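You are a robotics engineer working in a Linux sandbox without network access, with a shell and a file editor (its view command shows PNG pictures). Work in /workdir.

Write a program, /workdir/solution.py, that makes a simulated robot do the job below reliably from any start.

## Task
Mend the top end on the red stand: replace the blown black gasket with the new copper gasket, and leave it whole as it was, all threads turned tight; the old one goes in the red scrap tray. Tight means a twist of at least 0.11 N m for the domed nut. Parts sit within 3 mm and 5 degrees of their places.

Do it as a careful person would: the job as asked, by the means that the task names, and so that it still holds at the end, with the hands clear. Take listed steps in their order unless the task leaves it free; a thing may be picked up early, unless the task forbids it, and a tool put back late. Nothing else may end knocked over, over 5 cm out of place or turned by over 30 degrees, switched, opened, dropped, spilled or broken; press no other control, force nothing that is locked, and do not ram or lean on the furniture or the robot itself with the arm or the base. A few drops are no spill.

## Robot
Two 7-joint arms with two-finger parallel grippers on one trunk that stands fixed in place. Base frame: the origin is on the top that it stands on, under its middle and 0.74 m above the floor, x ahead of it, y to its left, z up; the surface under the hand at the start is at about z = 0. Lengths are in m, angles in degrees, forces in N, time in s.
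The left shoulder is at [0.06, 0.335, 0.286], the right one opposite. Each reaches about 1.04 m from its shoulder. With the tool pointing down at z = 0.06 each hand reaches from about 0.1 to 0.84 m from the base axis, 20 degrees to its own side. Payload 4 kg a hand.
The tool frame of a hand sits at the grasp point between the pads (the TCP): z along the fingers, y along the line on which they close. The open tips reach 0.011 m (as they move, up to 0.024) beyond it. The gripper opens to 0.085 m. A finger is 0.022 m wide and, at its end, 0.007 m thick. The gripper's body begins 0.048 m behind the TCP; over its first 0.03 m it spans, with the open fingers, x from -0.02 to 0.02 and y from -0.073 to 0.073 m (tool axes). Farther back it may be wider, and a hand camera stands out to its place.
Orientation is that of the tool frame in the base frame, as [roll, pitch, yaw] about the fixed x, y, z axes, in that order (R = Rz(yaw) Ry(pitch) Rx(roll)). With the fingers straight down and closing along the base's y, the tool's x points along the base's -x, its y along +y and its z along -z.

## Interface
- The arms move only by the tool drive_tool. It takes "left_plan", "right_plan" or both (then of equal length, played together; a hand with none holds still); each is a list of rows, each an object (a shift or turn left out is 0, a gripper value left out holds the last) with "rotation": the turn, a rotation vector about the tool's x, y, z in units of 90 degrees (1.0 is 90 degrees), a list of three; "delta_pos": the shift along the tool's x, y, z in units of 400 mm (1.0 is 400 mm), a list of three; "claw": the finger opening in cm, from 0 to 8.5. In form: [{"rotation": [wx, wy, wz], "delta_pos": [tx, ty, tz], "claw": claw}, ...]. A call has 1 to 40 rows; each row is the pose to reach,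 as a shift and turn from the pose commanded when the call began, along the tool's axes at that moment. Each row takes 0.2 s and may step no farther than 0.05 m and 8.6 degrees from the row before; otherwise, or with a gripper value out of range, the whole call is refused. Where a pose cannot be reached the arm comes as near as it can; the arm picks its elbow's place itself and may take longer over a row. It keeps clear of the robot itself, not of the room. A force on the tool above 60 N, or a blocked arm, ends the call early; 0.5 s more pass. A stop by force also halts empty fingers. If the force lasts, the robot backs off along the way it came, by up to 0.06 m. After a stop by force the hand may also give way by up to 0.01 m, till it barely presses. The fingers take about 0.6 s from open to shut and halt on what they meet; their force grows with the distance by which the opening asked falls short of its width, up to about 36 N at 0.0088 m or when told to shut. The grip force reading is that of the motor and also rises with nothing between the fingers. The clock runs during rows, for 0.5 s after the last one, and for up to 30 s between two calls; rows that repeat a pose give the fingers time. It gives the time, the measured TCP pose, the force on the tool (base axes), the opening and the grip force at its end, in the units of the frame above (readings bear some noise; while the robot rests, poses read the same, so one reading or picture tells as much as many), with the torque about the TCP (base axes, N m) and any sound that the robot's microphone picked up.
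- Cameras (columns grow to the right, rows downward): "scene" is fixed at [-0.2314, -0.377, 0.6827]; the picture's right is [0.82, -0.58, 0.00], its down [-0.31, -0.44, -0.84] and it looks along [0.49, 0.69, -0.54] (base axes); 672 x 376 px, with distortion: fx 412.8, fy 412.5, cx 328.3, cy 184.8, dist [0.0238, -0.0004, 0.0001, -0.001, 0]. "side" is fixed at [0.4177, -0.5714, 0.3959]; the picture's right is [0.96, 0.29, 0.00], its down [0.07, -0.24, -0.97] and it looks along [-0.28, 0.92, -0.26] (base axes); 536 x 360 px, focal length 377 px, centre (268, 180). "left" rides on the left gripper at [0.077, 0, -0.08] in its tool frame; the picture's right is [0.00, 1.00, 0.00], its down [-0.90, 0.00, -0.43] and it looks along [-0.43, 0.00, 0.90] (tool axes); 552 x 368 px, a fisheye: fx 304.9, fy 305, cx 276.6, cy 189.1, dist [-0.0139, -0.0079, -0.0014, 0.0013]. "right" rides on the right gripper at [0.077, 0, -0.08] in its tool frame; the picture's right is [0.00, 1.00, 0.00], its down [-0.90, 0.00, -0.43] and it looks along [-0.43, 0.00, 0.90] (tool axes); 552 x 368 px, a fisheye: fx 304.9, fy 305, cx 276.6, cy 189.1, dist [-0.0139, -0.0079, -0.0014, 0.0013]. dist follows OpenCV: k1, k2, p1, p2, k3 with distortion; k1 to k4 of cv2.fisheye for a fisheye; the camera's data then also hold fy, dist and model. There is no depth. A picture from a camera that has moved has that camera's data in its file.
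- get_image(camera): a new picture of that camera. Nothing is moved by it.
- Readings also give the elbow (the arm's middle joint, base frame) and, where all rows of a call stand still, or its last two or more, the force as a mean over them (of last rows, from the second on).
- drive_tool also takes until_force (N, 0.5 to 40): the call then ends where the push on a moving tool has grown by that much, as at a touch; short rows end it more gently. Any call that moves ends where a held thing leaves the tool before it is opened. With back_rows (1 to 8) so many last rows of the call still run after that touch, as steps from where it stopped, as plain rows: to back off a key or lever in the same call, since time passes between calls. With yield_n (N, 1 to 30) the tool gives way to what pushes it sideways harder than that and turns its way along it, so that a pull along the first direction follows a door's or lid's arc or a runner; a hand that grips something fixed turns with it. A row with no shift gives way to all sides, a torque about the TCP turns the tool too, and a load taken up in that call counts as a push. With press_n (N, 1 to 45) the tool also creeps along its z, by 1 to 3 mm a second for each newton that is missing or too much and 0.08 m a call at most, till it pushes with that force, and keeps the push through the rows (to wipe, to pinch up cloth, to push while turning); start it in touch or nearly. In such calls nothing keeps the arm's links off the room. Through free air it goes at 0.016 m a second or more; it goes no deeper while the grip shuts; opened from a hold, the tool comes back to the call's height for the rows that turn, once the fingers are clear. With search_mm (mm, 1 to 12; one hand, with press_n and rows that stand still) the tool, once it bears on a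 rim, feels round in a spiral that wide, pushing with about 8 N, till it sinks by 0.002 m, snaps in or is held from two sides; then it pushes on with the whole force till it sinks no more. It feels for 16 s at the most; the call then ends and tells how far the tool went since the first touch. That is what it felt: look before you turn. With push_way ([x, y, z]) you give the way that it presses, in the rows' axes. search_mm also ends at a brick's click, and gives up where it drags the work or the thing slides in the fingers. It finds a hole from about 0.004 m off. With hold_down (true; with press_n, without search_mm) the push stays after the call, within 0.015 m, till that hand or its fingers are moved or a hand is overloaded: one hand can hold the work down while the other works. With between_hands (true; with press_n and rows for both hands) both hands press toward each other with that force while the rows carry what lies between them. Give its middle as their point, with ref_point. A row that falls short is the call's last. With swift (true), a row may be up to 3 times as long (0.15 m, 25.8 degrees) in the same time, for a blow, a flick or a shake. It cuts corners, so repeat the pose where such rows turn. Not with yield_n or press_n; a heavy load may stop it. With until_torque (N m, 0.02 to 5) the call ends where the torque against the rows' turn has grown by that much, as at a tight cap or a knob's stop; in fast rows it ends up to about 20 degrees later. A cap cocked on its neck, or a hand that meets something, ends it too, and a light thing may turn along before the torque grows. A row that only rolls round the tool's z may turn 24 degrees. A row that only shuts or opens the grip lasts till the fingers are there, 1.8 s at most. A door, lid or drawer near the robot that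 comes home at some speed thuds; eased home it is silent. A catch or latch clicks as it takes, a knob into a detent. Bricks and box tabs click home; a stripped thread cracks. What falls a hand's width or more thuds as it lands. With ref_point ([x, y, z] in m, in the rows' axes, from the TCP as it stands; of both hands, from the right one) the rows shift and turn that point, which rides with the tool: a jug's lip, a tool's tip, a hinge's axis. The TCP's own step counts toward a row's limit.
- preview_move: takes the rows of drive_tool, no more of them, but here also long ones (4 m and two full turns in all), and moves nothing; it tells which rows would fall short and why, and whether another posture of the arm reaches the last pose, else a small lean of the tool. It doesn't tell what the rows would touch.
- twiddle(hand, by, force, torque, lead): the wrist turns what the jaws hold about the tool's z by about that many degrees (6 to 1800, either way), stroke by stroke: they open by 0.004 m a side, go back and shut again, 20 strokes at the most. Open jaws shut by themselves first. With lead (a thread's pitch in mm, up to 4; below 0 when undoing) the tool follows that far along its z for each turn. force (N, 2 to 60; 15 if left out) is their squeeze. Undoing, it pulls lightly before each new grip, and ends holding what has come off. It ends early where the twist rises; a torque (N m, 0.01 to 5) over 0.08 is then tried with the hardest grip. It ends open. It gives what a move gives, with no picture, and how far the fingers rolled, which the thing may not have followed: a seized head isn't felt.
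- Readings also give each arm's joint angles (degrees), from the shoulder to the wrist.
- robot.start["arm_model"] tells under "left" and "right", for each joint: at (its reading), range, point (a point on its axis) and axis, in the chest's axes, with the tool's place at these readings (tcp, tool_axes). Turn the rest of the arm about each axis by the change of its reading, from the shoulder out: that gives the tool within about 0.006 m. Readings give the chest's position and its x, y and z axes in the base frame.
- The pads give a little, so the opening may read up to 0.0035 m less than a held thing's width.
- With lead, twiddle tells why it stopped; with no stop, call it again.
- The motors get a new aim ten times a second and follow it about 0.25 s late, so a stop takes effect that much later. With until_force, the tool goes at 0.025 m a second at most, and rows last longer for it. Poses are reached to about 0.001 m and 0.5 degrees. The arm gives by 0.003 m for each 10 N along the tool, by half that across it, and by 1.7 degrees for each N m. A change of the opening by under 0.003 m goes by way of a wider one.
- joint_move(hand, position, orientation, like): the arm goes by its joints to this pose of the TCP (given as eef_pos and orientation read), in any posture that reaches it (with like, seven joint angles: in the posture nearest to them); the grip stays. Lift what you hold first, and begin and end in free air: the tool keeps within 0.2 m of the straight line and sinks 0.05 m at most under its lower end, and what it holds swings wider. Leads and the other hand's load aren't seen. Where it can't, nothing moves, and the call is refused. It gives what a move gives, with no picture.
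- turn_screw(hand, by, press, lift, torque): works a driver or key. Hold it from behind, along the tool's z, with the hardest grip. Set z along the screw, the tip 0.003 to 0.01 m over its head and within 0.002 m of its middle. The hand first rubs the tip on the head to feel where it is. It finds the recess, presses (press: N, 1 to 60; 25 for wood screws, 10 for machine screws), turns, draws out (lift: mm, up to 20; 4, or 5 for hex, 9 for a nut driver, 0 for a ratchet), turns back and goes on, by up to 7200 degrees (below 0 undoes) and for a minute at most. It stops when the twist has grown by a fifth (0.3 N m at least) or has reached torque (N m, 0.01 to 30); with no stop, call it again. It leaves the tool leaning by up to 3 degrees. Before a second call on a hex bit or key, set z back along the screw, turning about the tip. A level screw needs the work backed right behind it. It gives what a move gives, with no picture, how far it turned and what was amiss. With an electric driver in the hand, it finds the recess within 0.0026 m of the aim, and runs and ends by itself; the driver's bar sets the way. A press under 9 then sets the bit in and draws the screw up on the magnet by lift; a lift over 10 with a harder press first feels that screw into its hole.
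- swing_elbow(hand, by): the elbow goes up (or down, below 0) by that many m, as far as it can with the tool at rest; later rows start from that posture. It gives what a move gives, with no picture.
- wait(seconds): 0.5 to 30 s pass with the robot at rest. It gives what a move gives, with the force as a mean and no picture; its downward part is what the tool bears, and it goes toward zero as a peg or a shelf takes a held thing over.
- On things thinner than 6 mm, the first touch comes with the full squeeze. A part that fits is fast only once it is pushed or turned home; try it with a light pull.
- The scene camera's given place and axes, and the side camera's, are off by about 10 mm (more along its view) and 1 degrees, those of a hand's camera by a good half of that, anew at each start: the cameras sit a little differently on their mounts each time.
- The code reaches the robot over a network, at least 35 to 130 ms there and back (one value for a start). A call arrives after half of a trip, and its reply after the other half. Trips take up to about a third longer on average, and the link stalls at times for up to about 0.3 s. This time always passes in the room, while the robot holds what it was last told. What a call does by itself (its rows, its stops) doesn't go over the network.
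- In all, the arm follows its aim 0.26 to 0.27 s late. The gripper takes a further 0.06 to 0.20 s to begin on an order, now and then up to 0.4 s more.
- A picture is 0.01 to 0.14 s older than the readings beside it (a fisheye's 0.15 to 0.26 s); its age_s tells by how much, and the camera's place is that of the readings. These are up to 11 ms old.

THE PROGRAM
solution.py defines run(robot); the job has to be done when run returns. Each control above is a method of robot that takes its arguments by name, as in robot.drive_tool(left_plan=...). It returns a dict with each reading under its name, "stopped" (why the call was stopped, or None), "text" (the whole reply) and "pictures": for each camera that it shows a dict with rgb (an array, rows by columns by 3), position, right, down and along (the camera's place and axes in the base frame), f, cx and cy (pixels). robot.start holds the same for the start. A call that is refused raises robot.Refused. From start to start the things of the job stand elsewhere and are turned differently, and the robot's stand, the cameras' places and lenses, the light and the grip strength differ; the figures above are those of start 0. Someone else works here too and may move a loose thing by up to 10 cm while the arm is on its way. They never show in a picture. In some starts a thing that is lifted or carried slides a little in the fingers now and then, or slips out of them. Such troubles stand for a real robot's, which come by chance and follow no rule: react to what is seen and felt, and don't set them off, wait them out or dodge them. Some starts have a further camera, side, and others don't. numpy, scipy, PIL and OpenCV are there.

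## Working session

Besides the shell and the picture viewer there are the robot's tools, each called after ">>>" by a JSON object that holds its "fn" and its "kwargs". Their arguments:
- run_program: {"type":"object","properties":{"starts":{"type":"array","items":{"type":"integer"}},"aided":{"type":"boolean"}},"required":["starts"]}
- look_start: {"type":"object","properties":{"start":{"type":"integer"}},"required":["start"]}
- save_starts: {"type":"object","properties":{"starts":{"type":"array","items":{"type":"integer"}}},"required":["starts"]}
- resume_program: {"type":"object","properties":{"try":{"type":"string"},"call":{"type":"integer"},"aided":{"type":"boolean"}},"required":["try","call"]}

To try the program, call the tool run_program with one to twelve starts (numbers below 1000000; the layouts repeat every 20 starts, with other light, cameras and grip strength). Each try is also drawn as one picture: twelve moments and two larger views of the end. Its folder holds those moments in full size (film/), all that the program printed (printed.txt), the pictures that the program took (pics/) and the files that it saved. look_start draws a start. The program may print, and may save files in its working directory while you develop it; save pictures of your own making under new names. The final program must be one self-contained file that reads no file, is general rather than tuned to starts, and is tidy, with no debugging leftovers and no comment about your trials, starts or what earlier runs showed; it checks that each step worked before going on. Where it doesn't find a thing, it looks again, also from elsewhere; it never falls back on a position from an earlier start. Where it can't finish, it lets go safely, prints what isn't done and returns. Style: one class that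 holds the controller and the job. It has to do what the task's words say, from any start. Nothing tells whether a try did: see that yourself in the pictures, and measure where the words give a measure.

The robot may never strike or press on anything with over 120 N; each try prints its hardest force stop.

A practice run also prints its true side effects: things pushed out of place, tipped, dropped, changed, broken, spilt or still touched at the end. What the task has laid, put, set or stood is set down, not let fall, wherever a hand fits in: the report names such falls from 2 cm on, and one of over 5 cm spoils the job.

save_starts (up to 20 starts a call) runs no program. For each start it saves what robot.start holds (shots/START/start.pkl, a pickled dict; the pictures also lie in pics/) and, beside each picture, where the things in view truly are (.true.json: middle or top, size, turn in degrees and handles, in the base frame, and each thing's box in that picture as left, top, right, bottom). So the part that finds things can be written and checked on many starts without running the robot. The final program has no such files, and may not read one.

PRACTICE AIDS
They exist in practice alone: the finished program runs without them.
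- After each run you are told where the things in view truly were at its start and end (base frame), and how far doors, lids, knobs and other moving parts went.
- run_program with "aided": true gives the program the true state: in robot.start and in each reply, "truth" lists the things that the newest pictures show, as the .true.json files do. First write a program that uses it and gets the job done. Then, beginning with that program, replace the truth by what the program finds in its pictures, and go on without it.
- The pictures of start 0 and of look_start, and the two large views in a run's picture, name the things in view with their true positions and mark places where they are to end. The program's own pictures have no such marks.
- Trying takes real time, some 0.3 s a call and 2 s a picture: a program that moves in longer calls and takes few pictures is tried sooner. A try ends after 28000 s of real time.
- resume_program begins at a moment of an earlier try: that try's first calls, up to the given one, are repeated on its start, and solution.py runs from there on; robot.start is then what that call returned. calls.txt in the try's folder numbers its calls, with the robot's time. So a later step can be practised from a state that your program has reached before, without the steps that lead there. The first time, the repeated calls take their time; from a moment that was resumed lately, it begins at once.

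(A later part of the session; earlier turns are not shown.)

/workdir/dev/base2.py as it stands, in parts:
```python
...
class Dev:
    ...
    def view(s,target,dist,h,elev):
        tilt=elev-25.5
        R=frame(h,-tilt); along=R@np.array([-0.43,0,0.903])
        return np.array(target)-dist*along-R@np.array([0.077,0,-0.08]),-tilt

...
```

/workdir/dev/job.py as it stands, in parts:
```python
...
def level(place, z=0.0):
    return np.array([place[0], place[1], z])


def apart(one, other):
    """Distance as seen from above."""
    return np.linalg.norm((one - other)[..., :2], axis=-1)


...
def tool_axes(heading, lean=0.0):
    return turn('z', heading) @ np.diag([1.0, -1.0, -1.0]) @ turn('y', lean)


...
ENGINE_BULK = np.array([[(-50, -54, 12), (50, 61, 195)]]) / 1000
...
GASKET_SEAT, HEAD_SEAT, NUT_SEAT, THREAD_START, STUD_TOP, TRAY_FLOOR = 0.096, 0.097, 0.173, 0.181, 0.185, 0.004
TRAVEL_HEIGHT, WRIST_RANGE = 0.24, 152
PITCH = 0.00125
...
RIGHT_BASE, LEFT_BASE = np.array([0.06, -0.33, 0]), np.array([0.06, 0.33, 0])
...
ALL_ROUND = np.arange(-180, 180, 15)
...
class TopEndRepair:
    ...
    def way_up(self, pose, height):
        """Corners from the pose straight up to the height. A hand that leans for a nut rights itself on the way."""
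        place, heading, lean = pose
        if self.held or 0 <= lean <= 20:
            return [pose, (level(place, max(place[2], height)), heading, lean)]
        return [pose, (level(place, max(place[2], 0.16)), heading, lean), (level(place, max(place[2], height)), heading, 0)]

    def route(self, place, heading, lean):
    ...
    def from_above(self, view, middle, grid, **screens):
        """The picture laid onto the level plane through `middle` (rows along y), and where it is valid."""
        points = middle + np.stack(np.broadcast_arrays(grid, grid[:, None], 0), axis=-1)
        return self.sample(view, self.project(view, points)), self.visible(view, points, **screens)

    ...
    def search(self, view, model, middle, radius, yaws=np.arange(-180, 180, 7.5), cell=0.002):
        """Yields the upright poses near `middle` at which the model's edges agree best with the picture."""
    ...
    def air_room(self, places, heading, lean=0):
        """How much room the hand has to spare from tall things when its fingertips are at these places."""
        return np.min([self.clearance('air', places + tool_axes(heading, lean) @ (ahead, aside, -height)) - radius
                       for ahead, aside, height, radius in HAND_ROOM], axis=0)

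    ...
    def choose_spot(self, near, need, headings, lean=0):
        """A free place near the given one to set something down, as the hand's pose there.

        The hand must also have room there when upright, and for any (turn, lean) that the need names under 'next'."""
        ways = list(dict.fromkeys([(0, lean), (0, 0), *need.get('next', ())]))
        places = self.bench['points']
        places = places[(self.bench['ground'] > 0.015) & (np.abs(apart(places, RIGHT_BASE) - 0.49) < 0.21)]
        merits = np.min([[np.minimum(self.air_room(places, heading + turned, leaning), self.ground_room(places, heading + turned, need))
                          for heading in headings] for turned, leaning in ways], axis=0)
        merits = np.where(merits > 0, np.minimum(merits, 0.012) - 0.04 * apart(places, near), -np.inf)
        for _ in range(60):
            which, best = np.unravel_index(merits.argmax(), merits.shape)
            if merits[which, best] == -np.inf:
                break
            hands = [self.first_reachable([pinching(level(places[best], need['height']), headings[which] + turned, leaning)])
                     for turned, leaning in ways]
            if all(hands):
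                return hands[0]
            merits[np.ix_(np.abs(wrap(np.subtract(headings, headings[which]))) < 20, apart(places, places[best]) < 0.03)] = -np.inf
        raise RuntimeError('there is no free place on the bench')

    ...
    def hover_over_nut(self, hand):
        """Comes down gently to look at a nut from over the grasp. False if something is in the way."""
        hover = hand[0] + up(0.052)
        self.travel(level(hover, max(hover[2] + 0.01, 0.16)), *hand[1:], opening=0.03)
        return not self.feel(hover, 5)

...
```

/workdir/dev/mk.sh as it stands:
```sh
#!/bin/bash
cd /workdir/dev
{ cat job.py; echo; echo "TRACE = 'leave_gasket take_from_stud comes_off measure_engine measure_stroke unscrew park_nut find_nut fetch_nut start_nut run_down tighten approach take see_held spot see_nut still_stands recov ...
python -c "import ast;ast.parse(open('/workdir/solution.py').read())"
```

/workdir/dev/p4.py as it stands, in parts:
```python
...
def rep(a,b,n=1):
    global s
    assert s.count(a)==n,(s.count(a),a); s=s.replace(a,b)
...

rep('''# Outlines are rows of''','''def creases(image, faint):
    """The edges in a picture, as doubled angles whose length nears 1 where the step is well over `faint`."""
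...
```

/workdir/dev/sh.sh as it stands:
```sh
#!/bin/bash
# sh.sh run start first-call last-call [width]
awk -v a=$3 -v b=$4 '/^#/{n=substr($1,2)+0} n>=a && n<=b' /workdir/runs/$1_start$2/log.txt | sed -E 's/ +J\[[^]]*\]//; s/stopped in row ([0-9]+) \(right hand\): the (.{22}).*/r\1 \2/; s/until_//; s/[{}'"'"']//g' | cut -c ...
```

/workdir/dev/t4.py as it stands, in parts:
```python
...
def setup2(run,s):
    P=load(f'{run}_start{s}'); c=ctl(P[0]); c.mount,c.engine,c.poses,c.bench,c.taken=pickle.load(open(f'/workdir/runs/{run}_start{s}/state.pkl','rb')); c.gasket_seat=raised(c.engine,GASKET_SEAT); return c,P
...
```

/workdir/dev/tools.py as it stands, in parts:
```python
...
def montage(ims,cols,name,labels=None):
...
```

```bash
cd /workdir/runs; ls | sed 's/_start.*//' | uniq -c | tr '\n' ' '; echo; for d in 0*_start*; do [ -f $d/log.txt ] || continue; grep -q '^DROP' $d/log.txt && continue; grep -H "left the tool" $d/log.txt | sed -E 's/ +J\[[^]]*\]//; s/F\[.*\] o/o/; s/stopped in row ([0-9]+) \(right hand\): the (.{2}).*/r\1/; s/\/log.txt//' | cut -c1-140; done; ./../dev/sh.sh 022 128 1 700 | grep -E '^#' | awk '{print $3}' | sort | uniq -c | sort -rn | head -8
```

```text
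      1 002       1 003       1 004       4 005       1 006       8 007       8 008       2 009       1 010       1 011       9 012       6 013       8 014       1 015       1 016       1 017      12 018       6 019      12 020      10 021      12 022 
012_start50:  probe 73 73.3 0.0 1.1 0.0002 r3
014_start48:#327 786.4 travel<set_down n23 [207.2,230.3,239.9] h-75.2 o0.2 g21.0  STOP r5
014_start60:#335 851.8 travel<set_down n21 [162.7,237.0,239.1] h-63.6 o0.0 g14.7  STOP r5
014_start64:#286 674.6 travel<set_down n22 [208.7,74.9,236.4] h-80.1 o0.0 g21.7  STOP r5
016_start47:#59 628.6  n5 [265.9,-27.1,31.1] h88.8 o0.0 g23.0  STOP r3
016_start47:#71 640.7  n5 [268.0,34.2,24.0] h89.3 o67.5 g0.0  STOP r4
016_start47:#80 650.9 grip n2 [272.5,37.6,29.5] h88.9 o0.0 g18.9  STOP r1
016_start47:#82 652.0  n5 [271.9,37.6,31.6] h88.9 o0.0 g23.3  STOP r3
018_start102:#403 959.4 travel<measure_stroke n23 [208.7,236.1,239.6] h-33.4 o0.0 g30.4  STOP r21
018_start103:#107 387.0 travel<set_down n33 [227.2,229.2,67.6] h59.6 o0.0 g30.7  STOP r32
018_start107:#403 961.7 travel<measure_stroke n24 [286.2,272.9,240.3] h10.8 o0.0 g32.7  STOP r17
018_start112:#250 621.0 travel<lower_onto_studs n24 [315.2,105.9,262.0] h90.2 o0.0 g28.6  STOP r14
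019_start100:#278 393.5  n8 [307.4,158.0,18.0] h59.2 o68.5 g0.1  STOP r4
019_start105:#182 296.6  n8 [39.6,164.8,18.2] h135.0 o69.2 g0.0  STOP r4
019_start107:#189 336.1  n8 [135.5,161.5,24.2] h104.3 o68.4 g0.0  STOP r4
019_start107:#263 424.3  n8 [127.9,172.1,18.4] h104.9 o69.2 g0.0  STOP r5
019_start107:#299 470.0 grip n2 [146.1,117.3,26.4] h106.1 o21.6 g2.7  STOP r2
022_start126:#229 599.8 travel<lower_onto_studs n26 [313.9,-35.0,177.4] h83.2 o0.1 g30.9  STOP r8
022_start130:#280 674.4 travel<lower_onto_studs n23 [417.5,105.7,243.5] h90.9 o0.0 g26.7  STOP r10
022_start130:#382 855.1 travel<measure_stroke n40 [210.3,195.2,239.2] h164.2 o0.0 g29.4  STOP r22
022_start130:#399 878.8 travel<set_down n39 [193.6,218.1,241.0] h107.8 o0.2 g32.1  STOP r24
    130 run_down<put_on_nut
     65 unscrew<take_from_stud
     59 settle<travel
     25 tighten<put_on_nut
     21 feel<comes_off
     17 tighten<check_nuts
     16 grip<release
     10 feel<take
```

```bash
cd /workdir/dev; cat > t26.py <<'EOF'
from t4 import *
ims=[];lab=[]
for s in (120,121,124,126,127,128):
    c,P=setup2('022',s); V=[view(c,p) for p in P if p['tag'].startswith(('survey','measure_engine'))]; c.nuts=[]
    grid=np.linspace(-0.33,0.33,442)
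    L=[c.from_above(v,c.engine[0],grid,bulk=(c.engine,ENGINE_BULK)) for v in V]
    m=np.ma.median(np.ma.array([i for i,_ in L],mask=[np.dstack([~k]*3) for _,k in L]),axis=0).filled(0)
    im=np.ascontiguousarray((m*120).clip(0,255).astype(np.uint8))
    pts=c.bench['points'].reshape(-1,3)
    room=np.max([np.where(apart(pts-0.32*tool_axes(h,l)[:,2],RIGHT_BASE)<0.715,c.air_room(pts,h,l),-1) for h in ALL_ROUND for l in (0,-20)],axis=0).reshape(221,221)
    awk=(c.bench['ground']>0.008)&(room<0)
    for k,col in ((c.bench['air']>0,(255,0,255)),(c.bench['ground']>0,(0,255,0)),(awk,(255,255,0))):
        k=cv2.resize(k.astype(np.uint8),(442,442),interpolation=cv2.INTER_NEAREST)
        cv2.drawContours(im,cv2.findContours(k,cv2.RETR_LIST,cv2.CHAIN_APPROX_NONE)[0],-1,col,1)
    import re
    for l in open(f'/workdir/runs/022_start{s}/log.txt'):
        if 'choose_spot' in l and '=' in l:
            x,y=map(float,re.search(r'-> \(\[([-\d.]+),([-\d.]+)',l).groups())
            cv2.circle(im,(int((x/1000-c.engine[0][0]+0.33)/0.0015),int((y/1000-c.engine[0][1]+0.33)/0.0015)),5,(0,0,255),-1)
    ims.append(im[::-1]); lab.append(s)
montage(ims,3,'a',lab)
EOF
python t26.py && echo ok
```

```text
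ok
```

View /workdir/pics/a.png

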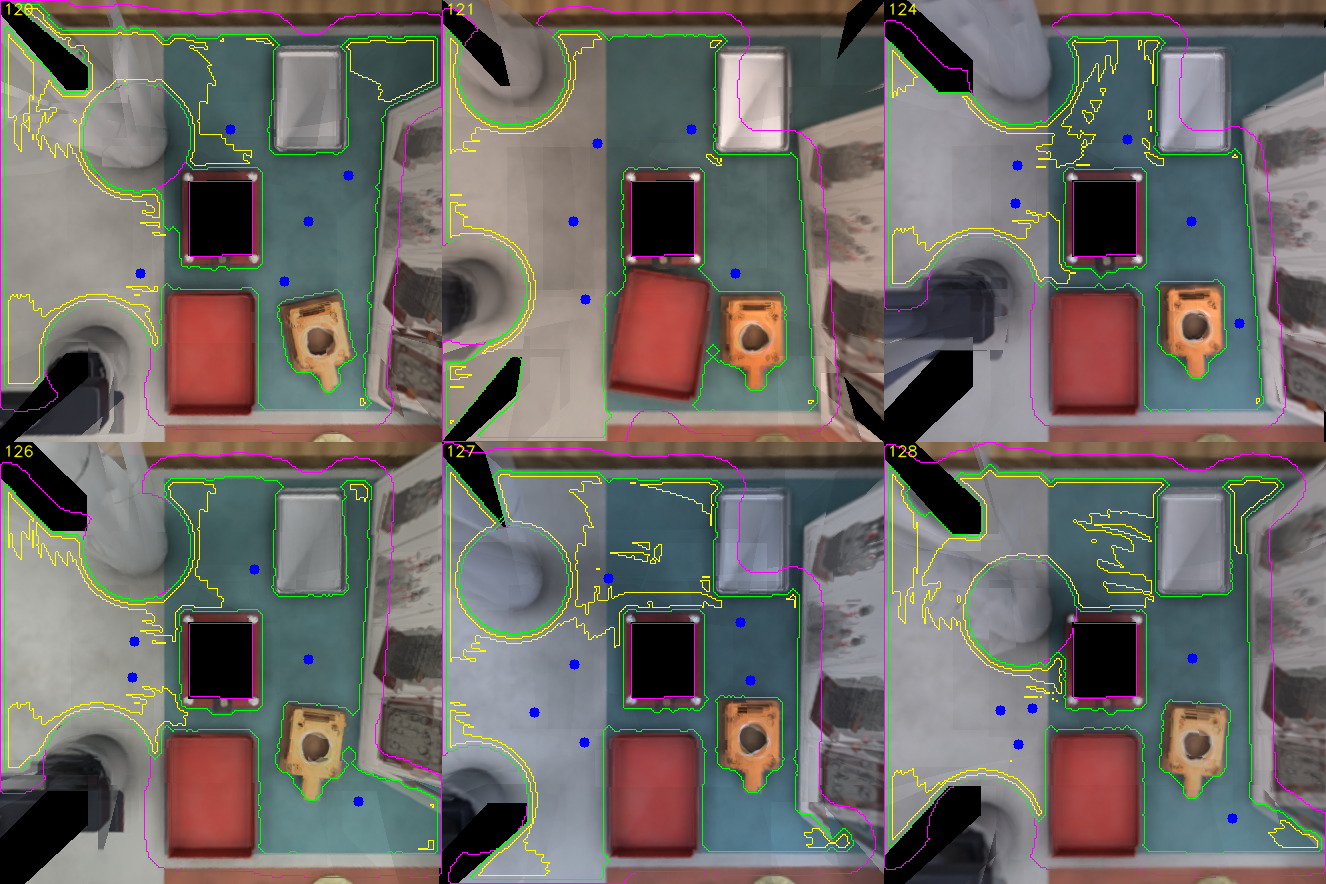

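```bash
cd /workdir/dev; cp job.py job_v4.py; cat > p10.py <<'EOF'
exec(open('p4.py').read().split("rep('''# Outlines")[0])
rep('''        """Corners from the pose straight up to the height. A hand that leans for a nut rights itself on the way."""
        place, heading, lean = pose
        if self.held or 0 <= lean <= 20:
            return [pose, (level(place, max(place[2], height)), heading, lean)]
        return [pose, (level(place, max(place[2], 0.16)), heading, lean), (level(place, max(place[2], height)), heading, 0)]
''','''        """Corners from the pose up to the height. On the way a hand far out draws in, and one leaning for a nut rights itself."""
        place, heading, lean = pose
        upright = lean if self.held or 0 <= lean <= 20 else 0
        stretch = max(apart(place, RIGHT_BASE) / HIGH_REACH, 1)
        top = level(RIGHT_BASE + (place - RIGHT_BASE) / stretch, max(place[2], height)), heading, upright
        if upright == lean and stretch == 1:
            return [pose, top]
        return [pose, (level(place, max(place[2], RISE_HEIGHT)), heading, lean), top]
''')
rep('TRAVEL_HEIGHT, WRIST_RANGE = 0.24, 152','TRAVEL_HEIGHT, RISE_HEIGHT, HIGH_REACH, WRIST_RANGE = 0.24, 0.15, 0.675, 152')
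rep('max(hover[2] + 0.01, 0.16)','max(hover[2] + 0.01, RISE_HEIGHT)')
rep('(np.abs(apart(places, RIGHT_BASE) - 0.49) < 0.21)]','(np.abs(apart(places, RIGHT_BASE) - 0.475) < 0.195)]')
open('job.py','w').write(s)
EOF
python p10.py; diff job_v4.py job.py | wc -l; ls x*.py; head -50 x5.py; for f in x1 x2 x3 x4; do echo "-- $f"; head -5 $f.py; done
```

```text
27
x1.py
x2.py
x3.py
x4.py
x5.py

def run(robot):
    spy = Spy(robot); c = TopEndRepair(spy); rng = np.random.default_rng(int(robot.start['pictures']['right']['rgb'].sum()) % 100000)
    def T(tag):
        r = spy.get_image(camera='right'); studs = np.array([n['stud'] for n in c.nuts[1:]])
        L = [x for x in r['truth'] if 'domed' in x['name'] and apart(studs, np.array(x['centre'])).min() > 0.003]
        print('TRUTH', tag, [(x.get('centre'), x.get('tilt')) for x in L], file=LOG)
    try:
        c.survey(); nut = c.nuts[0]; c.take_from_stud(nut, NUT_SEAT)
        for k in range(4):
            spot = level(nut['stud'], 0.24) + turn('z', rng.uniform(0, 360)) @ (rng.uniform(0.003, 0.045), 0, 0)
            c.measure_stroke(nut); c.travel(spot, c.heading)
            print('DROP', fmt(spot - c.engine[0]), file=LOG); c.grip(c.opening() + 0.008); c.drive([(*c.here(), 0.0)] * 3); T('dropped')
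            c.park_nut(nut); T('recovered')
            for _ in range(4):
                if c.fetch_nut(nut): break
            T('fetched'); print('OFF', fmt(c.tool()[0]), file=LOG)
        c.park_nut(nut); print('all recovered')
    except Exception as e:
        print(repr(e)); print('FAIL', repr(e), file=LOG); print(traceback.format_exc(), file=LOG); c.give_up()
-- x1

def run(robot):
    spy = Spy(robot); c = TopEndRepair(spy)
    def T(tag, *names):
        r = spy.get_image(camera='right')
-- x2

def run(robot):
    spy = Spy(robot); c = TopEndRepair(spy)
    try:
        c.stow_left_arm(45)
-- x3

LEAN_ROOM = {'ground': [(0.02, 0, 0.03), (-0.03, 0, 0.04), (-0.08, 0, 0.04)], 'air': [(-x, 0, 0.075) for x in (0, 0.06, 0.12, 0.18, 0.24, 0.3)], 'height': 0.02, 'radius': 0.016}
GK_ROOM = {'ground': [(0.03, 0, 0.045), (-0.01, 0, 0.045), (-0.06, 0, 0.035)], 'air': LEAN_ROOM['air'], 'height': 0.02, 'radius': 0.016}
def run(robot):
    spy = Spy(robot); c = TopEndRepair(spy)
-- x4

def run(robot):
    spy = Spy(robot); c = TopEndRepair(spy); rng = np.random.default_rng(int(abs(robot.start['right_eef_pos'][1]) * 1e6) + int(robot.start['pictures']['right']['rgb'].sum()) % 1000)
    def T(tag, *names):
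        r = spy.get_image(camera='right')
```

```bash
cd /workdir/dev; ./mk.sh right_nut stand_nut; timeout 500 python mock2.py 1 17,900 1,370 2>&1 | tail -8
```

```text
The top end is mended.
17 857 271 300 [('nut drop', np.float64(0.0)), ('nut drop', np.float64(0.0)), ('nut drop', np.float64(0.0)), ('nut drop', np.float64(0.0)), ('head', np.float64(0.0)), ('old gasket', np.float64(0.0)), ('new gasket', np.float64(0.0)), ('head', np.float64(0.0))] [-39, -39, -39, -39]
nut 1 is tight: 0.42 N m
nut 2 is tight: 0.42 N m
nut 3 is tight: 0.42 N m
nut 4 is tight: 0.42 N m
The top end is mended.
1 878 280 300 [('nut drop', np.float64(0.0)), ('nut drop', np.float64(0.0)), ('nut drop', np.float64(0.0)), ('nut drop', np.float64(0.0)), ('head', np.float64(0.0)), ('old gasket', np.float64(0.1238)), ('old gasket', np.float64(0.0)), ('new gasket', np.float64(0.0)), ('head', np.float64(0.0))] [-39, -39, -39, -39]
```

>>> {"fn": "run_program", "kwargs": {"starts": [132,133,134,135,136,137,138,139,146,140,147,148]}}

```text
start 132: the program ran to its end; ended at 1216 s after 511 calls; force stops 0; side effects: none; picture: runs/023_start132/film.png
truly, at the start (base frame, m): new copper gasket middle [0.32, -0.058, 0.021], turned -105.0 degrees; finned cylinder head middle [0.184, 0.109, 0.129], turned -90.0 degrees; camshaft middle [0.185, 0.115, 0.151], turned -90.0 degrees; rocker carrier middle [0.185, 0.105, 0.162], turned -90.0 degrees; domed nut middle [0.161, 0.134, 0.182], turned -90.0 degrees; domed nut middle [0.209, 0.134, 0.182], turned -90.0 degrees; domed nut middle [0.161, 0.076, 0.182], turned -90.0 degrees; domed nut middle [0.209, 0.076, 0.182], turned -90.0 degrees; blown black gasket middle [0.185, 0.095, 0.097], turned -90.0 degrees; scrap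 tray top [0.172, -0.085, 0.004], turned -90.0 degrees; top end leaflet middle [0.515, 0.119, 0.133], turned -89.0 degrees; steel parts pan middle [0.315, 0.28, 0.008], turned -90.0 degrees
truly, at the end (base frame, m): new copper gasket middle [0.184, 0.094, 0.097], turned -90.0 degrees; finned cylinder head middle [0.183, 0.108, 0.129], turned -90.0 degrees; camshaft middle [0.185, 0.114, 0.151], turned -90.0 degrees; rocker carrier middle [0.184, 0.105, 0.162], turned -90.0 degrees; domed nut middle [0.161, 0.134, 0.182], turned 119.0 degrees; domed nut middle [0.209, 0.134, 0.182], turned 126.0 degrees; domed nut middle [0.161, 0.076, 0.182], turned 130.0 degrees; domed nut middle [0.209, 0.076, 0.182], turned 112.0 degrees; blown black gasket middle [0.171, -0.093, 0.005], turned 90.0 degrees; scrap tray top [0.172, -0.085, 0.004], turned -90.0 degrees; red scrap tray middle [0.172, -0.085, 0.012], turned -90.0 degrees; wooden gasket rest middle [0.324, -0.043, 0.01], turned -105.0 degrees; steel parts pan middle [0.315, 0.28, 0.008], turned -90.0 degrees; beige shorts middle [0.037, 0.611, 0.028], its own corners (two of the hem, then the upper outer ends) [[-0.037, 0.603, 0.001], [0.053, 0.704, 0.002], [0.003, 0.661, 0.023], [0.137, 0.65, 0.001]], the middle of its top edge [0.099, 0.665, 0.017], 20% lying open; top end leaflet middle [0.515, 0.119, 0.133], turned -89.0 degrees
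nut 1 is tight: 0.25 N m
nut 2 is tight: 0.22 N m
nut 3 is tight: 0.26 N m
nut 4 is tight: 0.25 N m
The top end is mended.

start 133: the program ran to its end; ended at 634 s after 248 calls; force stops 0; side effects: none; picture: runs/023_start133/film.png
truly, at the start (base frame, m): new copper gasket middle [0.405, -0.081, 0.021], turned -99.0 degrees; finned cylinder head middle [0.284, 0.108, 0.129], turned -90.0 degrees; camshaft middle [0.285, 0.115, 0.151], turned -90.0 degrees; rocker carrier middle [0.285, 0.105, 0.162], turned -90.0 degrees; domed nut middle [0.261, 0.134, 0.182], turned -90.0 degrees; domed nut middle [0.309, 0.134, 0.182], turned -90.0 degrees; domed nut middle [0.261, 0.076, 0.182], turned -90.0 degrees; domed nut middle [0.309, 0.076, 0.182], turned -90.0 degrees; blown black gasket middle [0.285, 0.095, 0.097], turned -90.0 degrees; scrap tray top [0.272, -0.085, 0.004], turned -90.0 degrees; steel parts pan middle [0.415, 0.28, 0.008], turned -90.0 degrees; top end leaflet middle [0.603, 0.129, 0.133], turned -86.0 degrees; wooden gasket rest middle [0.408, -0.066, 0.01], turned -99.0 degrees; red scrap tray middle [0.272, -0.085, 0.012], turned -90.0 degrees; long steel sleeve middle [0.275, -0.255, 0.02], turned -90.0 degrees; black starter ratchet middle [0.35, -0.25, 0.005], turned -90.0 degrees
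truly, at the end (base frame, m): new copper gasket middle [0.405, -0.081, 0.021], turned -99.0 degrees; finned cylinder head middle [0.152, 0.107, 0.032], turned -90.0 degrees; camshaft middle [0.154, 0.113, 0.054], turned -90.0 degrees; rocker carrier middle [0.153, 0.104, 0.065], turned -90.0 degrees; domed nut middle [0.189, 0.221, 0.009], turned -165.0 degrees; domed nut middle [0.336, 0.248, 0.009], turned 120.0 degrees; domed nut middle [0.168, -0.013, 0.009], turned -75.0 degrees; domed nut middle [0.385, 0.019, 0.009], turned -135.0 degrees; blown black gasket middle [0.272, -0.077, 0.005], turned -91.0 degrees; scrap tray top [0.272, -0.085, 0.004], turned -90.0 degrees; wooden gasket rest middle [0.408, -0.066, 0.01], turned -99.0 degrees; top end leaflet middle [0.603, 0.129, 0.133], turned -86.0 degrees; red scrap tray middle [0.272, -0.085, 0.012], turned -90.0 degrees; beige shorts middle [0.138, 0.611, 0.028], its own corners (two of the hem, then the upper outer ends) [[0.063, 0.603, 0.001], [0.153, 0.704, 0.002], [0.103, 0.661, 0.023], [0.237, 0.65, 0.001]], the middle of its top edge [0.199, 0.665, 0.017], 20% lying open; ramp plate middle [0.45, -0.25, 0.007], turned -90.0 degrees; black starter ratchet middle [0.35, -0.25, 0.005], turned -90.0 degrees
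Stopped: the new gasket is out of reach. Not done: lay the new gasket, put the head back, screw on the nuts, check that the nuts are tight, inspect the work.

start 134: the program ran to its end; ended at 1266 s after 545 calls; force stops 0; side effects: none; picture: runs/023_start134/film.png
truly, at the start (base frame, m): new copper gasket middle [0.317, 0.023, 0.021], turned -90.0 degrees; finned cylinder head middle [0.184, 0.109, 0.129], turned -90.0 degrees; camshaft middle [0.185, 0.115, 0.151], turned -90.0 degrees; rocker carrier middle [0.185, 0.105, 0.162], turned -90.0 degrees; domed nut middle [0.161, 0.134, 0.182], turned -90.0 degrees; domed nut middle [0.209, 0.134, 0.182], turned -90.0 degrees; domed nut middle [0.161, 0.076, 0.182], turned -90.0 degrees; domed nut middle [0.209, 0.076, 0.182], turned -90.0 degrees; blown black gasket middle [0.185, 0.095, 0.097], turned -90.0 degrees; scrap tray top [0.172, -0.085, 0.004], turned -90.0 degrees; top end leaflet middle [0.518, 0.086, 0.133], turned -90.0 degrees; wooden gasket rest middle [0.317, 0.038, 0.01], turned -90.0 degrees
truly, at the end (base frame, m): new copper gasket middle [0.186, 0.095, 0.097], turned -90.0 degrees; finned cylinder head middle [0.183, 0.108, 0.129], turned -90.0 degrees; camshaft middle [0.185, 0.115, 0.151], turned -90.0 degrees; rocker carrier middle [0.184, 0.105, 0.162], turned -90.0 degrees; domed nut middle [0.161, 0.134, 0.182], turned -106.0 degrees; domed nut middle [0.209, 0.134, 0.182], turned 128.0 degrees; domed nut middle [0.161, 0.076, 0.182], turned 132.0 degrees; domed nut middle [0.209, 0.076, 0.182], turned 127.0 degrees; blown black gasket middle [0.176, -0.092, 0.005], turned 89.0 degrees; scrap tray top [0.172, -0.085, 0.004], turned -90.0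 degrees; wooden gasket rest middle [0.317, 0.038, 0.01], turned -90.0 degrees; red scrap tray middle [0.172, -0.085, 0.012], turned -90.0 degrees; steel parts pan middle [0.315, 0.28, 0.008], turned -90.0 degrees; beige shorts middle [0.037, 0.611, 0.028], its own corners (two of the hem, then the upper outer ends) [[-0.037, 0.603, 0.001], [0.053, 0.704, 0.002], [0.003, 0.661, 0.023], [0.137, 0.65, 0.001]], the middle of its top edge [0.099, 0.665, 0.017], 20% lying open; top end leaflet middle [0.518, 0.086, 0.133], turned -90.0 degrees
nut 1 is tight: 0.24 N m
nut 2 is tight: 0.30 N m
nut 3 is tight: 0.23 N m
nut 4 is tight: 0.24 N m
The top end is mended.

start 135: the program ran to its end; ended at 1214 s after 524 calls; force stops 0; side effects: none; picture: runs/023_start135/film.png
truly, at the start (base frame, m): new copper gasket middle [0.341, 0.012, 0.021], turned -99.0 degrees; finned cylinder head middle [0.184, 0.109, 0.129], turned -90.0 degrees; camshaft middle [0.185, 0.115, 0.151], turned -90.0 degrees; rocker carrier middle [0.185, 0.105, 0.162], turned -90.0 degrees; domed nut middle [0.161, 0.134, 0.182], turned -90.0 degrees; domed nut middle [0.209, 0.134, 0.182], turned -90.0 degrees; domed nut middle [0.161, 0.076, 0.182], turned -90.0 degrees; domed nut middle [0.209, 0.076, 0.182], turned -90.0 degrees; blown black gasket middle [0.185, 0.095, 0.097], turned -90.0 degrees; scrap tray top [0.172, -0.085, 0.004], turned -90.0 degrees; top end leaflet middle [0.519, 0.164, 0.133], turned -91.0 degrees; steel parts pan middle [0.315, 0.28, 0.008], turned -90.0 degrees
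truly, at the end (base frame, m): new copper gasket middle [0.186, 0.095, 0.097], turned -90.0 degrees; finned cylinder head middle [0.185, 0.109, 0.129], turned -90.0 degrees; camshaft middle [0.186, 0.116, 0.151], turned -90.0 degrees; rocker carrier middle [0.186, 0.106, 0.162], turned -90.0 degrees; domed nut middle [0.161, 0.134, 0.182], turned 74.0 degrees; domed nut middle [0.209, 0.134, 0.182], turned 106.0 degrees; domed nut middle [0.161, 0.076, 0.182], turned 130.0 degrees; domed nut middle [0.209, 0.076, 0.182], turned 127.0 degrees; blown black gasket middle [0.174, -0.094, 0.005], turned 90.0 degrees; scrap tray top [0.172, -0.085, 0.004], turned -90.0 degrees; red scrap tray middle [0.172, -0.085, 0.012], turned -90.0 degrees; wooden gasket rest middle [0.343, 0.027, 0.01], turned -99.0 degrees; steel parts pan middle [0.315, 0.28, 0.008], turned -90.0 degrees; beige shorts middle [0.037, 0.611, 0.028], its own corners (two of the hem, then the upper outer ends) [[-0.037, 0.603, 0.001], [0.053, 0.704, 0.002], [0.003, 0.661, 0.023], [0.137, 0.65, 0.001]], the middle of its top edge [0.099, 0.665, 0.017], 20% lying open; top end leaflet middle [0.519, 0.164, 0.133], turned -91.0 degrees
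nut 1 is tight: 0.24 N m
nut 2 is tight: 0.24 N m
nut 3 is tight: 0.23 N m
nut 4 is tight: 0.26 N m
The top end is mended.

start 136: the program ran to its end; ended at 1211 s after 489 calls; force stops 0; side effects: none; picture: runs/023_start136/film.png
truly, at the start (base frame, m): new copper gasket middle [0.346, 0.028, 0.021], turned -92.0 degrees; finned cylinder head middle [0.234, 0.209, 0.129], turned -90.0 degrees; camshaft middle [0.235, 0.215, 0.151], turned -90.0 degrees; rocker carrier middle [0.235, 0.205, 0.162], turned -90.0 degrees; domed nut middle [0.211, 0.234, 0.182], turned -90.0 degrees; domed nut middle [0.259, 0.234, 0.182], turned -90.0 degrees; domed nut middle [0.211, 0.176, 0.182], turned -90.0 degrees; domed nut middle [0.259, 0.176, 0.182], turned -90.0 degrees; blown black gasket middle [0.235, 0.195, 0.097], turned -90.0 degrees; scrap tray top [0.222, 0.015, 0.004], turned -90.0 degrees; top end leaflet middle [0.529, 0.251, 0.133], turned -90.0 degrees; wooden gasket rest middle [0.347, 0.043, 0.01], turned -92.0 degrees; steel parts pan middle [0.365, 0.38, 0.008], turned -90.0 degrees; folded grey shorts middle [0.392, 0.712, 0.024], turned 1.0 degrees; ramp plate middle [0.4, -0.15, 0.007], turned -90.0 degrees; folded grey shorts middle [0.406, 0.705, 0.008], turned -1.0 degrees
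truly, at the end (base frame, m): new copper gasket middle [0.234, 0.195, 0.097], turned -90.0 degrees; finned cylinder head middle [0.234, 0.209, 0.129], turned -90.0 degrees; camshaft middle [0.235, 0.215, 0.151], turned -90.0 degrees; rocker carrier middle [0.234, 0.205, 0.162], turned -90.0 degrees; domed nut middle [0.211, 0.234, 0.182], turned 134.0 degrees; domed nut middle [0.259, 0.234, 0.182], turned 125.0 degrees; domed nut middle [0.211, 0.176, 0.182], turned 126.0 degrees; domed nut middle [0.259, 0.176, 0.182], turned 128.0 degrees; blown black gasket middle [0.223, 0.022, 0.005], turned -90.0 degrees; scrap tray top [0.222, 0.015, 0.004], turned -90.0 degrees; red scrap tray middle [0.222, 0.015, 0.012], turned -90.0 degrees; wooden gasket rest middle [0.347, 0.043, 0.01], turned -92.0 degrees; steel parts pan middle [0.365, 0.38, 0.008], turned -90.0 degrees; top end leaflet middle [0.529, 0.251, 0.133], turned -90.0 degrees; beige shorts middle [0.087, 0.711, 0.028], its own corners (two of the hem, then the upper outer ends) [[0.013, 0.703, 0.001], [0.103, 0.804, 0.002], [0.053, 0.761, 0.023], [0.187, 0.75, 0.001]], the middle of its top edge [0.149, 0.765, 0.017], 20% lying open
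nut 1 is tight: 0.24 N m
nut 2 is tight: 0.26 N m
nut 3 is tight: 0.24 N m
nut 4 is tight: 0.32 N m
The top end is mended.

start 137: the program ran to its end; ended at 1206 s after 478 calls; force stops 0; side effects: none; picture: runs/023_start137/film.png
truly, at the start (base frame, m): new copper gasket middle [0.306, -0.109, 0.021], turned -101.0 degrees; finned cylinder head middle [0.184, 0.109, 0.129], turned -90.0 degrees; camshaft middle [0.185, 0.115, 0.151], turned -90.0 degrees; rocker carrier middle [0.185, 0.105, 0.162], turned -90.0 degrees; domed nut middle [0.161, 0.134, 0.182], turned -90.0 degrees; domed nut middle [0.209, 0.134, 0.182], turned -90.0 degrees; domed nut middle [0.161, 0.076, 0.182], turned -90.0 degrees; domed nut middle [0.209, 0.076, 0.182], turned -90.0 degrees; blown black gasket middle [0.185, 0.095, 0.097], turned -90.0 degrees; scrap tray top [0.172, -0.085, 0.004], turned -90.0 degrees; top end leaflet middle [0.496, 0.034, 0.133], turned -87.0 degrees; steel parts pan middle [0.315, 0.28, 0.008], turned -90.0 degrees; wooden gasket rest middle [0.309, -0.094, 0.01], turned -101.0 degrees
truly, at the end (base frame, m): new copper gasket middle [0.185, 0.095, 0.097], turned -90.0 degrees; finned cylinder head middle [0.184, 0.109, 0.129], turned -90.0 degrees; camshaft middle [0.185, 0.115, 0.151], turned -90.0 degrees; rocker carrier middle [0.185, 0.106, 0.162], turned -90.0 degrees; domed nut middle [0.161, 0.134, 0.182], turned 140.0 degrees; domed nut middle [0.209, 0.134, 0.182], turned 135.0 degrees; domed nut middle [0.161, 0.076, 0.182], turned 139.0 degrees; domed nut middle [0.209, 0.076, 0.182], turned 132.0 degrees; blown black gasket middle [0.173, -0.093, 0.005], turned 89.0 degrees; scrap tray top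 [0.172, -0.085, 0.004], turned -90.0 degrees; red scrap tray middle [0.172, -0.085, 0.012], turned -90.0 degrees; steel parts pan middle [0.315, 0.28, 0.008], turned -90.0 degrees; wooden gasket rest middle [0.309, -0.094, 0.01], turned -101.0 degrees; beige shorts middle [0.037, 0.611, 0.028], its own corners (two of the hem, then the upper outer ends) [[-0.037, 0.603, 0.001], [0.053, 0.704, 0.002], [0.003, 0.661, 0.023], [0.137, 0.65, 0.001]], the middle of its top edge [0.099, 0.665, 0.017], 20% lying open; top end leaflet middle [0.496, 0.034, 0.133], turned -87.0 degrees
nut 1 is tight: 0.20 N m
nut 2 is tight: 0.19 N m
nut 3 is tight: 0.22 N m
nut 4 is tight: 0.24 N m
The top end is mended.

start 138: the program ran to its end; ended at 1215 s after 525 calls; force stops 0; side effects: none; picture: runs/023_start138/film.png
truly, at the start (base frame, m): new copper gasket middle [0.306, -0.068, 0.021], turned -86.0 degrees; finned cylinder head middle [0.184, 0.108, 0.129], turned -90.0 degrees; camshaft middle [0.185, 0.115, 0.151], turned -90.0 degrees; rocker carrier middle [0.185, 0.105, 0.162], turned -90.0 degrees; domed nut middle [0.161, 0.134, 0.182], turned -90.0 degrees; domed nut middle [0.209, 0.134, 0.182], turned -90.0 degrees; domed nut middle [0.161, 0.076, 0.182], turned -90.0 degrees; domed nut middle [0.209, 0.076, 0.182], turned -90.0 degrees; blown black gasket middle [0.185, 0.095, 0.097], turned -90.0 degrees; scrap tray top [0.172, -0.085, 0.004], turned -90.0 degrees; top end leaflet middle [0.49, 0.128, 0.133], turned -93.0 degrees; wooden gasket rest middle [0.305, -0.052, 0.01], turned -86.0 degrees; steel parts pan middle [0.315, 0.28, 0.008], turned -90.0 degrees; red scrap tray middle [0.172, -0.085, 0.012], turned -90.0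 degrees; ramp plate middle [0.35, -0.25, 0.007], turned -90.0 degrees; black starter ratchet middle [0.25, -0.25, 0.005], turned -90.0 degrees
truly, at the end (base frame, m): new copper gasket middle [0.184, 0.095, 0.097], turned -90.0 degrees; finned cylinder head middle [0.184, 0.108, 0.129], turned -90.0 degrees; camshaft middle [0.185, 0.114, 0.151], turned -90.0 degrees; rocker carrier middle [0.184, 0.105, 0.162], turned -90.0 degrees; domed nut middle [0.161, 0.134, 0.182], turned 125.0 degrees; domed nut middle [0.209, 0.134, 0.182], turned -14.0 degrees; domed nut middle [0.161, 0.076, 0.182], turned 141.0 degrees; domed nut middle [0.209, 0.076, 0.182], turned 135.0 degrees; blown black gasket middle [0.17, -0.092, 0.005], turned 90.0 degrees; scrap tray top [0.172, -0.085, 0.004], turned -90.0 degrees; red scrap tray middle [0.172, -0.085, 0.012], turned -90.0 degrees; wooden gasket rest middle [0.305, -0.052, 0.01], turned -86.0 degrees; steel parts pan middle [0.315, 0.28, 0.008], turned -90.0 degrees; beige shorts middle [0.038, 0.611, 0.028], its own corners (two of the hem, then the upper outer ends) [[-0.037, 0.603, 0.001], [0.053, 0.704, 0.002], [0.003, 0.661, 0.023], [0.137, 0.65, 0.001]], the middle of its top edge [0.099, 0.665, 0.017], 20% lying open; top end leaflet middle [0.49, 0.128, 0.133], turned -93.0 degrees
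nut 1 is tight: 0.19 N m
nut 2 is tight: 0.18 N m
nut 3 is tight: 0.19 N m
nut 4 is tight: 0.17 N m
The top end is mended.

start 139: the program ran to its end; ended at 1187 s after 481 calls; force stops 0; side effects: none; picture: runs/023_start139/film.png
truly, at the start (base frame, m): new copper gasket middle [0.389, -0.083, 0.021], turned -73.0 degrees; finned cylinder head middle [0.234, 0.108, 0.129], turned -90.0 degrees; camshaft middle [0.235, 0.115, 0.151], turned -90.0 degrees; rocker carrier middle [0.235, 0.105, 0.162], turned -90.0 degrees; domed nut middle [0.211, 0.134, 0.182], turned -90.0 degrees; domed nut middle [0.259, 0.134, 0.182], turned -90.0 degrees; domed nut middle [0.211, 0.076, 0.182], turned -90.0 degrees; domed nut middle [0.259, 0.076, 0.182], turned -90.0 degrees; blown black gasket middle [0.235, 0.095, 0.097], turned -90.0 degrees; scrap tray top [0.222, -0.085, 0.004], turned -90.0 degrees; steel parts pan middle [0.365, 0.28, 0.008], turned -90.0 degrees; top end leaflet middle [0.554, 0.035, 0.133], turned -90.0 degrees; wooden gasket rest middle [0.384, -0.069, 0.01], turned -73.0 degrees; red scrap tray middle [0.222, -0.085, 0.012], turned -90.0 degrees
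truly, at the end (base frame, m): new copper gasket middle [0.235, 0.094, 0.097], turned -90.0 degrees; finned cylinder head middle [0.234, 0.108, 0.129], turned -90.0 degrees; camshaft middle [0.235, 0.115, 0.151], turned -90.0 degrees; rocker carrier middle [0.234, 0.105, 0.162], turned -90.0 degrees; domed nut middle [0.211, 0.134, 0.182], turned 137.0 degrees; domed nut middle [0.259, 0.134, 0.182], turned 131.0 degrees; domed nut middle [0.211, 0.076, 0.182], turned 134.0 degrees; domed nut middle [0.259, 0.076, 0.182], turned 127.0 degrees; blown black gasket middle [0.221, -0.091, 0.005], turned 90.0 degrees; scrap tray top [0.222, -0.085, 0.004], turned -90.0 degrees; red scrap tray middle [0.222, -0.085, 0.012], turned -90.0 degrees; steel parts pan middle [0.365, 0.28, 0.008], turned -90.0 degrees; wooden gasket rest middle [0.384, -0.069, 0.01], turned -73.0 degrees; beige shorts middle [0.088, 0.611, 0.028], its own corners (two of the hem, then the upper outer ends) [[0.013, 0.603, 0.001], [0.103, 0.704, 0.002], [0.053, 0.661, 0.023], [0.187, 0.65, 0.001]], the middle of its top edge [0.149, 0.665, 0.017], 20% lying open; top end leaflet middle [0.554, 0.035, 0.133], turned -90.0 degrees
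nut 1 is tight: 0.18 N m
nut 2 is tight: 0.16 N m
nut 3 is tight: 0.18 N m
nut 4 is tight: 0.17 N m
The top end is mended.

start 146: the program ran to its end; ended at 1270 s after 540 calls; force stops 0; side effects: none; picture: runs/023_start146/film.png
truly, at the start (base frame, m): new copper gasket middle [0.318, 0.024, 0.021], turned -97.0 degrees; finned cylinder head middle [0.184, 0.158, 0.129], turned -90.0 degrees; camshaft middle [0.185, 0.165, 0.151], turned -90.0 degrees; rocker carrier middle [0.185, 0.155, 0.162], turned -90.0 degrees; domed nut middle [0.161, 0.184, 0.182], turned -90.0 degrees; domed nut middle [0.209, 0.184, 0.182], turned -90.0 degrees; domed nut middle [0.161, 0.126, 0.182], turned -90.0 degrees; domed nut middle [0.209, 0.126, 0.182], turned -90.0 degrees; blown black gasket middle [0.185, 0.145, 0.097], turned -90.0 degrees; scrap tray top [0.172, -0.035, 0.004], turned -90.0 degrees; top end leaflet middle [0.496, 0.204, 0.133], turned -94.0 degrees; wooden gasket rest middle [0.32, 0.04, 0.01], turned -97.0 degrees
truly, at the end (base frame, m): new copper gasket middle [0.185, 0.145, 0.097], turned -90.0 degrees; finned cylinder head middle [0.184, 0.158, 0.129], turned -90.0 degrees; camshaft middle [0.185, 0.164, 0.151], turned -90.0 degrees; rocker carrier middle [0.184, 0.154, 0.162], turned -90.0 degrees; domed nut middle [0.161, 0.184, 0.182], turned 138.0 degrees; domed nut middle [0.209, 0.184, 0.182], turned 132.0 degrees; domed nut middle [0.161, 0.126, 0.182], turned 135.0 degrees; domed nut middle [0.209, 0.126, 0.182], turned 130.0 degrees; blown black gasket middle [0.172, -0.044, 0.005], turned 90.0 degrees; scrap tray top [0.172, -0.035, 0.004], turned -90.0 degrees; red scrap tray middle [0.172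, -0.035, 0.012], turned -90.0 degrees; wooden gasket rest middle [0.32, 0.039, 0.01], turned -97.0 degrees; steel parts pan middle [0.315, 0.33, 0.008], turned -90.0 degrees; beige shorts middle [0.038, 0.661, 0.028], its own corners (two of the hem, then the upper outer ends) [[-0.037, 0.653, 0.001], [0.053, 0.754, 0.002], [0.003, 0.711, 0.023], [0.137, 0.7, 0.001]], the middle of its top edge [0.099, 0.715, 0.017], 20% lying open; top end leaflet middle [0.496, 0.204, 0.133], turned -94.0 degrees
nut 1 is tight: 0.23 N m
nut 2 is tight: 0.23 N m
nut 3 is tight: 0.26 N m
nut 4 is tight: 0.24 N m
The top end is mended.

start 140: the program ran to its end; ended at 1241 s after 546 calls; force stops 0; side effects: none; picture: runs/023_start140/film.png
truly, at the start (base frame, m): new copper gasket middle [0.328, 0.023, 0.021], turned -78.0 degrees; finned cylinder head middle [0.184, 0.209, 0.129], turned -90.0 degrees; camshaft middle [0.185, 0.215, 0.151], turned -90.0 degrees; rocker carrier middle [0.185, 0.205, 0.162], turned -90.0 degrees; domed nut middle [0.161, 0.234, 0.182], turned -90.0 degrees; domed nut middle [0.209, 0.234, 0.182], turned -90.0 degrees; domed nut middle [0.161, 0.176, 0.182], turned -90.0 degrees; domed nut middle [0.209, 0.176, 0.182], turned -90.0 degrees; blown black gasket middle [0.185, 0.195, 0.097], turned -90.0 degrees; scrap tray top [0.172, 0.015, 0.004], turned -90.0 degrees; top end leaflet middle [0.511, 0.147, 0.133], turned -94.0 degrees; wooden gasket rest middle [0.325, 0.039, 0.01], turned -78.0 degrees; steel parts pan middle [0.315, 0.38, 0.008], turned -90.0 degrees; red scrap tray middle [0.172, 0.015, 0.012], turned -90.0 degrees; folded grey shorts middle [0.342, 0.712, 0.024], turned 1.0 degrees; ramp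 plate middle [0.35, -0.15, 0.007], turned -90.0 degrees
truly, at the end (base frame, m): new copper gasket middle [0.185, 0.194, 0.097], turned -90.0 degrees; finned cylinder head middle [0.183, 0.208, 0.129], turned -90.0 degrees; camshaft middle [0.184, 0.214, 0.151], turned -90.0 degrees; rocker carrier middle [0.184, 0.204, 0.162], turned -90.0 degrees; domed nut middle [0.161, 0.234, 0.182], turned -92.0 degrees; domed nut middle [0.209, 0.234, 0.182], turned 142.0 degrees; domed nut middle [0.161, 0.176, 0.182], turned 145.0 degrees; domed nut middle [0.209, 0.176, 0.182], turned 139.0 degrees; blown black gasket middle [0.173, 0.022, 0.005], turned -90.0 degrees; scrap tray top [0.172, 0.015, 0.004], turned -90.0 degrees; red scrap tray middle [0.172, 0.015, 0.012], turned -90.0 degrees; steel parts pan middle [0.315, 0.38, 0.008], turned -90.0 degrees; wooden gasket rest middle [0.325, 0.039, 0.01], turned -78.0 degrees; beige shorts middle [0.037, 0.711, 0.028], its own corners (two of the hem, then the upper outer ends) [[-0.037, 0.703, 0.001], [0.053, 0.804, 0.002], [0.003, 0.761, 0.023], [0.137, 0.75, 0.001]], the middle of its top edge [0.099, 0.765, 0.017], 20% lying open; top end leaflet middle [0.511, 0.147, 0.133], turned -94.0 degrees
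nut 1 is tight: 0.17 N m
nut 2 is tight: 0.19 N m
nut 3 is tight: 0.15 N m
nut 4 is tight: 0.16 N m
The top end is mended.

start 147: the program ran to its end; ended at 1267 s after 508 calls; force stops 0; side effects: none; picture: runs/023_start147/film.png
truly, at the start (base frame, m): new copper gasket middle [0.412, 0.085, 0.021], turned -90.0 degrees; finned cylinder head middle [0.284, 0.209, 0.129], turned -90.0 degrees; camshaft middle [0.285, 0.215, 0.151], turned -90.0 degrees; rocker carrier middle [0.285, 0.205, 0.162], turned -90.0 degrees; domed nut middle [0.261, 0.234, 0.182], turned -90.0 degrees; domed nut middle [0.309, 0.234, 0.182], turned -90.0 degrees; domed nut middle [0.261, 0.176, 0.182], turned -90.0 degrees; domed nut middle [0.309, 0.176, 0.182], turned -90.0 degrees; blown black gasket middle [0.285, 0.195, 0.097], turned -90.0 degrees; scrap tray top [0.272, 0.015, 0.004], turned -90.0 degrees; wooden gasket rest middle [0.412, 0.1, 0.01], turned -90.0 degrees; top end leaflet middle [0.585, 0.192, 0.133], turned -91.0 degrees; red scrap tray middle [0.272, 0.015, 0.012], turned -90.0 degrees; long steel sleeve middle [0.275, -0.155, 0.02], turned -90.0 degrees; black starter ratchet middle [0.35, -0.15, 0.005], turned -90.0 degrees; steel parts pan middle [0.415, 0.38, 0.008], turned -90.0 degrees
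truly, at the end (base frame, m): new copper gasket middle [0.284, 0.195, 0.097], turned -90.0 degrees; finned cylinder head middle [0.283, 0.209, 0.129], turned -90.0 degrees; camshaft middle [0.285, 0.215, 0.151], turned -90.0 degrees; rocker carrier middle [0.284, 0.205, 0.162], turned -90.0 degrees; domed nut middle [0.261, 0.234, 0.182], turned 128.0 degrees; domed nut middle [0.309, 0.234, 0.182], turned 123.0 degrees; domed nut middle [0.261, 0.176, 0.182], turned 124.0 degrees; domed nut middle [0.309, 0.176, 0.182], turned 122.0 degrees; blown black gasket middle [0.273, 0.022, 0.005], turned -90.0 degrees; scrap tray top [0.272, 0.015, 0.004], turned -90.0 degrees; wooden gasket rest middle [0.412, 0.1, 0.01], turned -90.0 degrees; red scrap tray middle [0.272, 0.015, 0.012], turned -90.0 degrees; steel parts pan middle [0.415, 0.38, 0.008], turned -90.0 degrees; top end leaflet middle [0.585, 0.192, 0.133], turned -91.0 degrees; beige shorts middle [0.137, 0.711, 0.028], its own corners (two of the hem, then the upper outer ends) [[0.063, 0.703, 0.001], [0.153, 0.804, 0.002], [0.103, 0.761, 0.023], [0.237, 0.75, 0.001]], the middle of its top edge [0.199, 0.765, 0.017], 20% lying open
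nut 1 is tight: 0.27 N m
nut 2 is tight: 0.26 N m
nut 3 is tight: 0.21 N m
nut 4 is tight: 0.27 N m
The top end is mended.

start 148: the program ran to its end; ended at 1491 s after 695 calls; force stops 0; side effects: none; picture: runs/023_start148/film.png
truly, at the start (base frame, m): new copper gasket middle [0.315, 0.127, 0.021], turned -95.0 degrees; finned cylinder head middle [0.184, 0.259, 0.129], turned -90.0 degrees; camshaft middle [0.185, 0.265, 0.151], turned -90.0 degrees; rocker carrier middle [0.185, 0.255, 0.162], turned -90.0 degrees; domed nut middle [0.161, 0.284, 0.182], turned -90.0 degrees; domed nut middle [0.209, 0.284, 0.182], turned -90.0 degrees; domed nut middle [0.161, 0.226, 0.182], turned -90.0 degrees; domed nut middle [0.209, 0.226, 0.182], turned -90.0 degrees; blown black gasket middle [0.185, 0.245, 0.097], turned -90.0 degrees; scrap tray top [0.172, 0.065, 0.004], turned -90.0 degrees; top end leaflet middle [0.498, 0.257, 0.133], turned -89.0 degrees; wooden gasket rest middle [0.317, 0.142, 0.01], turned -95.0 degrees; steel parts pan middle [0.315, 0.43, 0.008], turned -90.0 degrees; ramp plate middle [0.35, -0.1, 0.007], turned -90.0 degrees; folded grey shorts middle [0.342, 0.762, 0.024], turned 1.0 degrees; folded grey shorts middle [0.356, 0.755, 0.008], turned -1.0 degrees
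truly, at the end (base frame, m): new copper gasket middle [0.186, 0.244, 0.097], turned -90.0 degrees; finned cylinder head middle [0.184, 0.259, 0.129], turned -90.0 degrees; camshaft middle [0.185, 0.266, 0.151], turned -90.0 degrees; rocker carrier middle [0.185, 0.256, 0.162], turned -90.0 degrees; domed nut middle [0.161, 0.284, 0.182], turned -120.0 degrees; domed nut middle [0.209, 0.284, 0.182], turned 133.0 degrees; domed nut middle [0.161, 0.226, 0.182], turned -99.0 degrees; domed nut middle [0.209, 0.226, 0.182], turned 104.0 degrees; blown black gasket middle [0.174, 0.074, 0.005], turned -91.0 degrees; scrap tray top [0.172, 0.064, 0.004], turned -90.0 degrees; wooden gasket rest middle [0.317, 0.142, 0.01], turned -95.0 degrees; steel parts pan middle [0.315, 0.43, 0.008], turned -90.0 degrees; red scrap tray middle [0.172, 0.064, 0.012], turned -90.0 degrees; top end leaflet middle [0.498, 0.257, 0.133], turned -89.0 degrees; beige shorts middle [0.037, 0.761, 0.028], its own corners (two of the hem, then the upper outer ends) [[-0.037, 0.753, 0.001], [0.053, 0.854, 0.002], [0.003, 0.811, 0.023], [0.137, 0.8, 0.001]], the middle of its top edge [0.099, 0.815, 0.017], 20% lying open
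nut 1 is tight: 0.22 N m
nut 2 is tight: 0.22 N m
nut 3 is tight: 0.24 N m
nut 4 is tight: 0.29 N m
The top end is mended.
```

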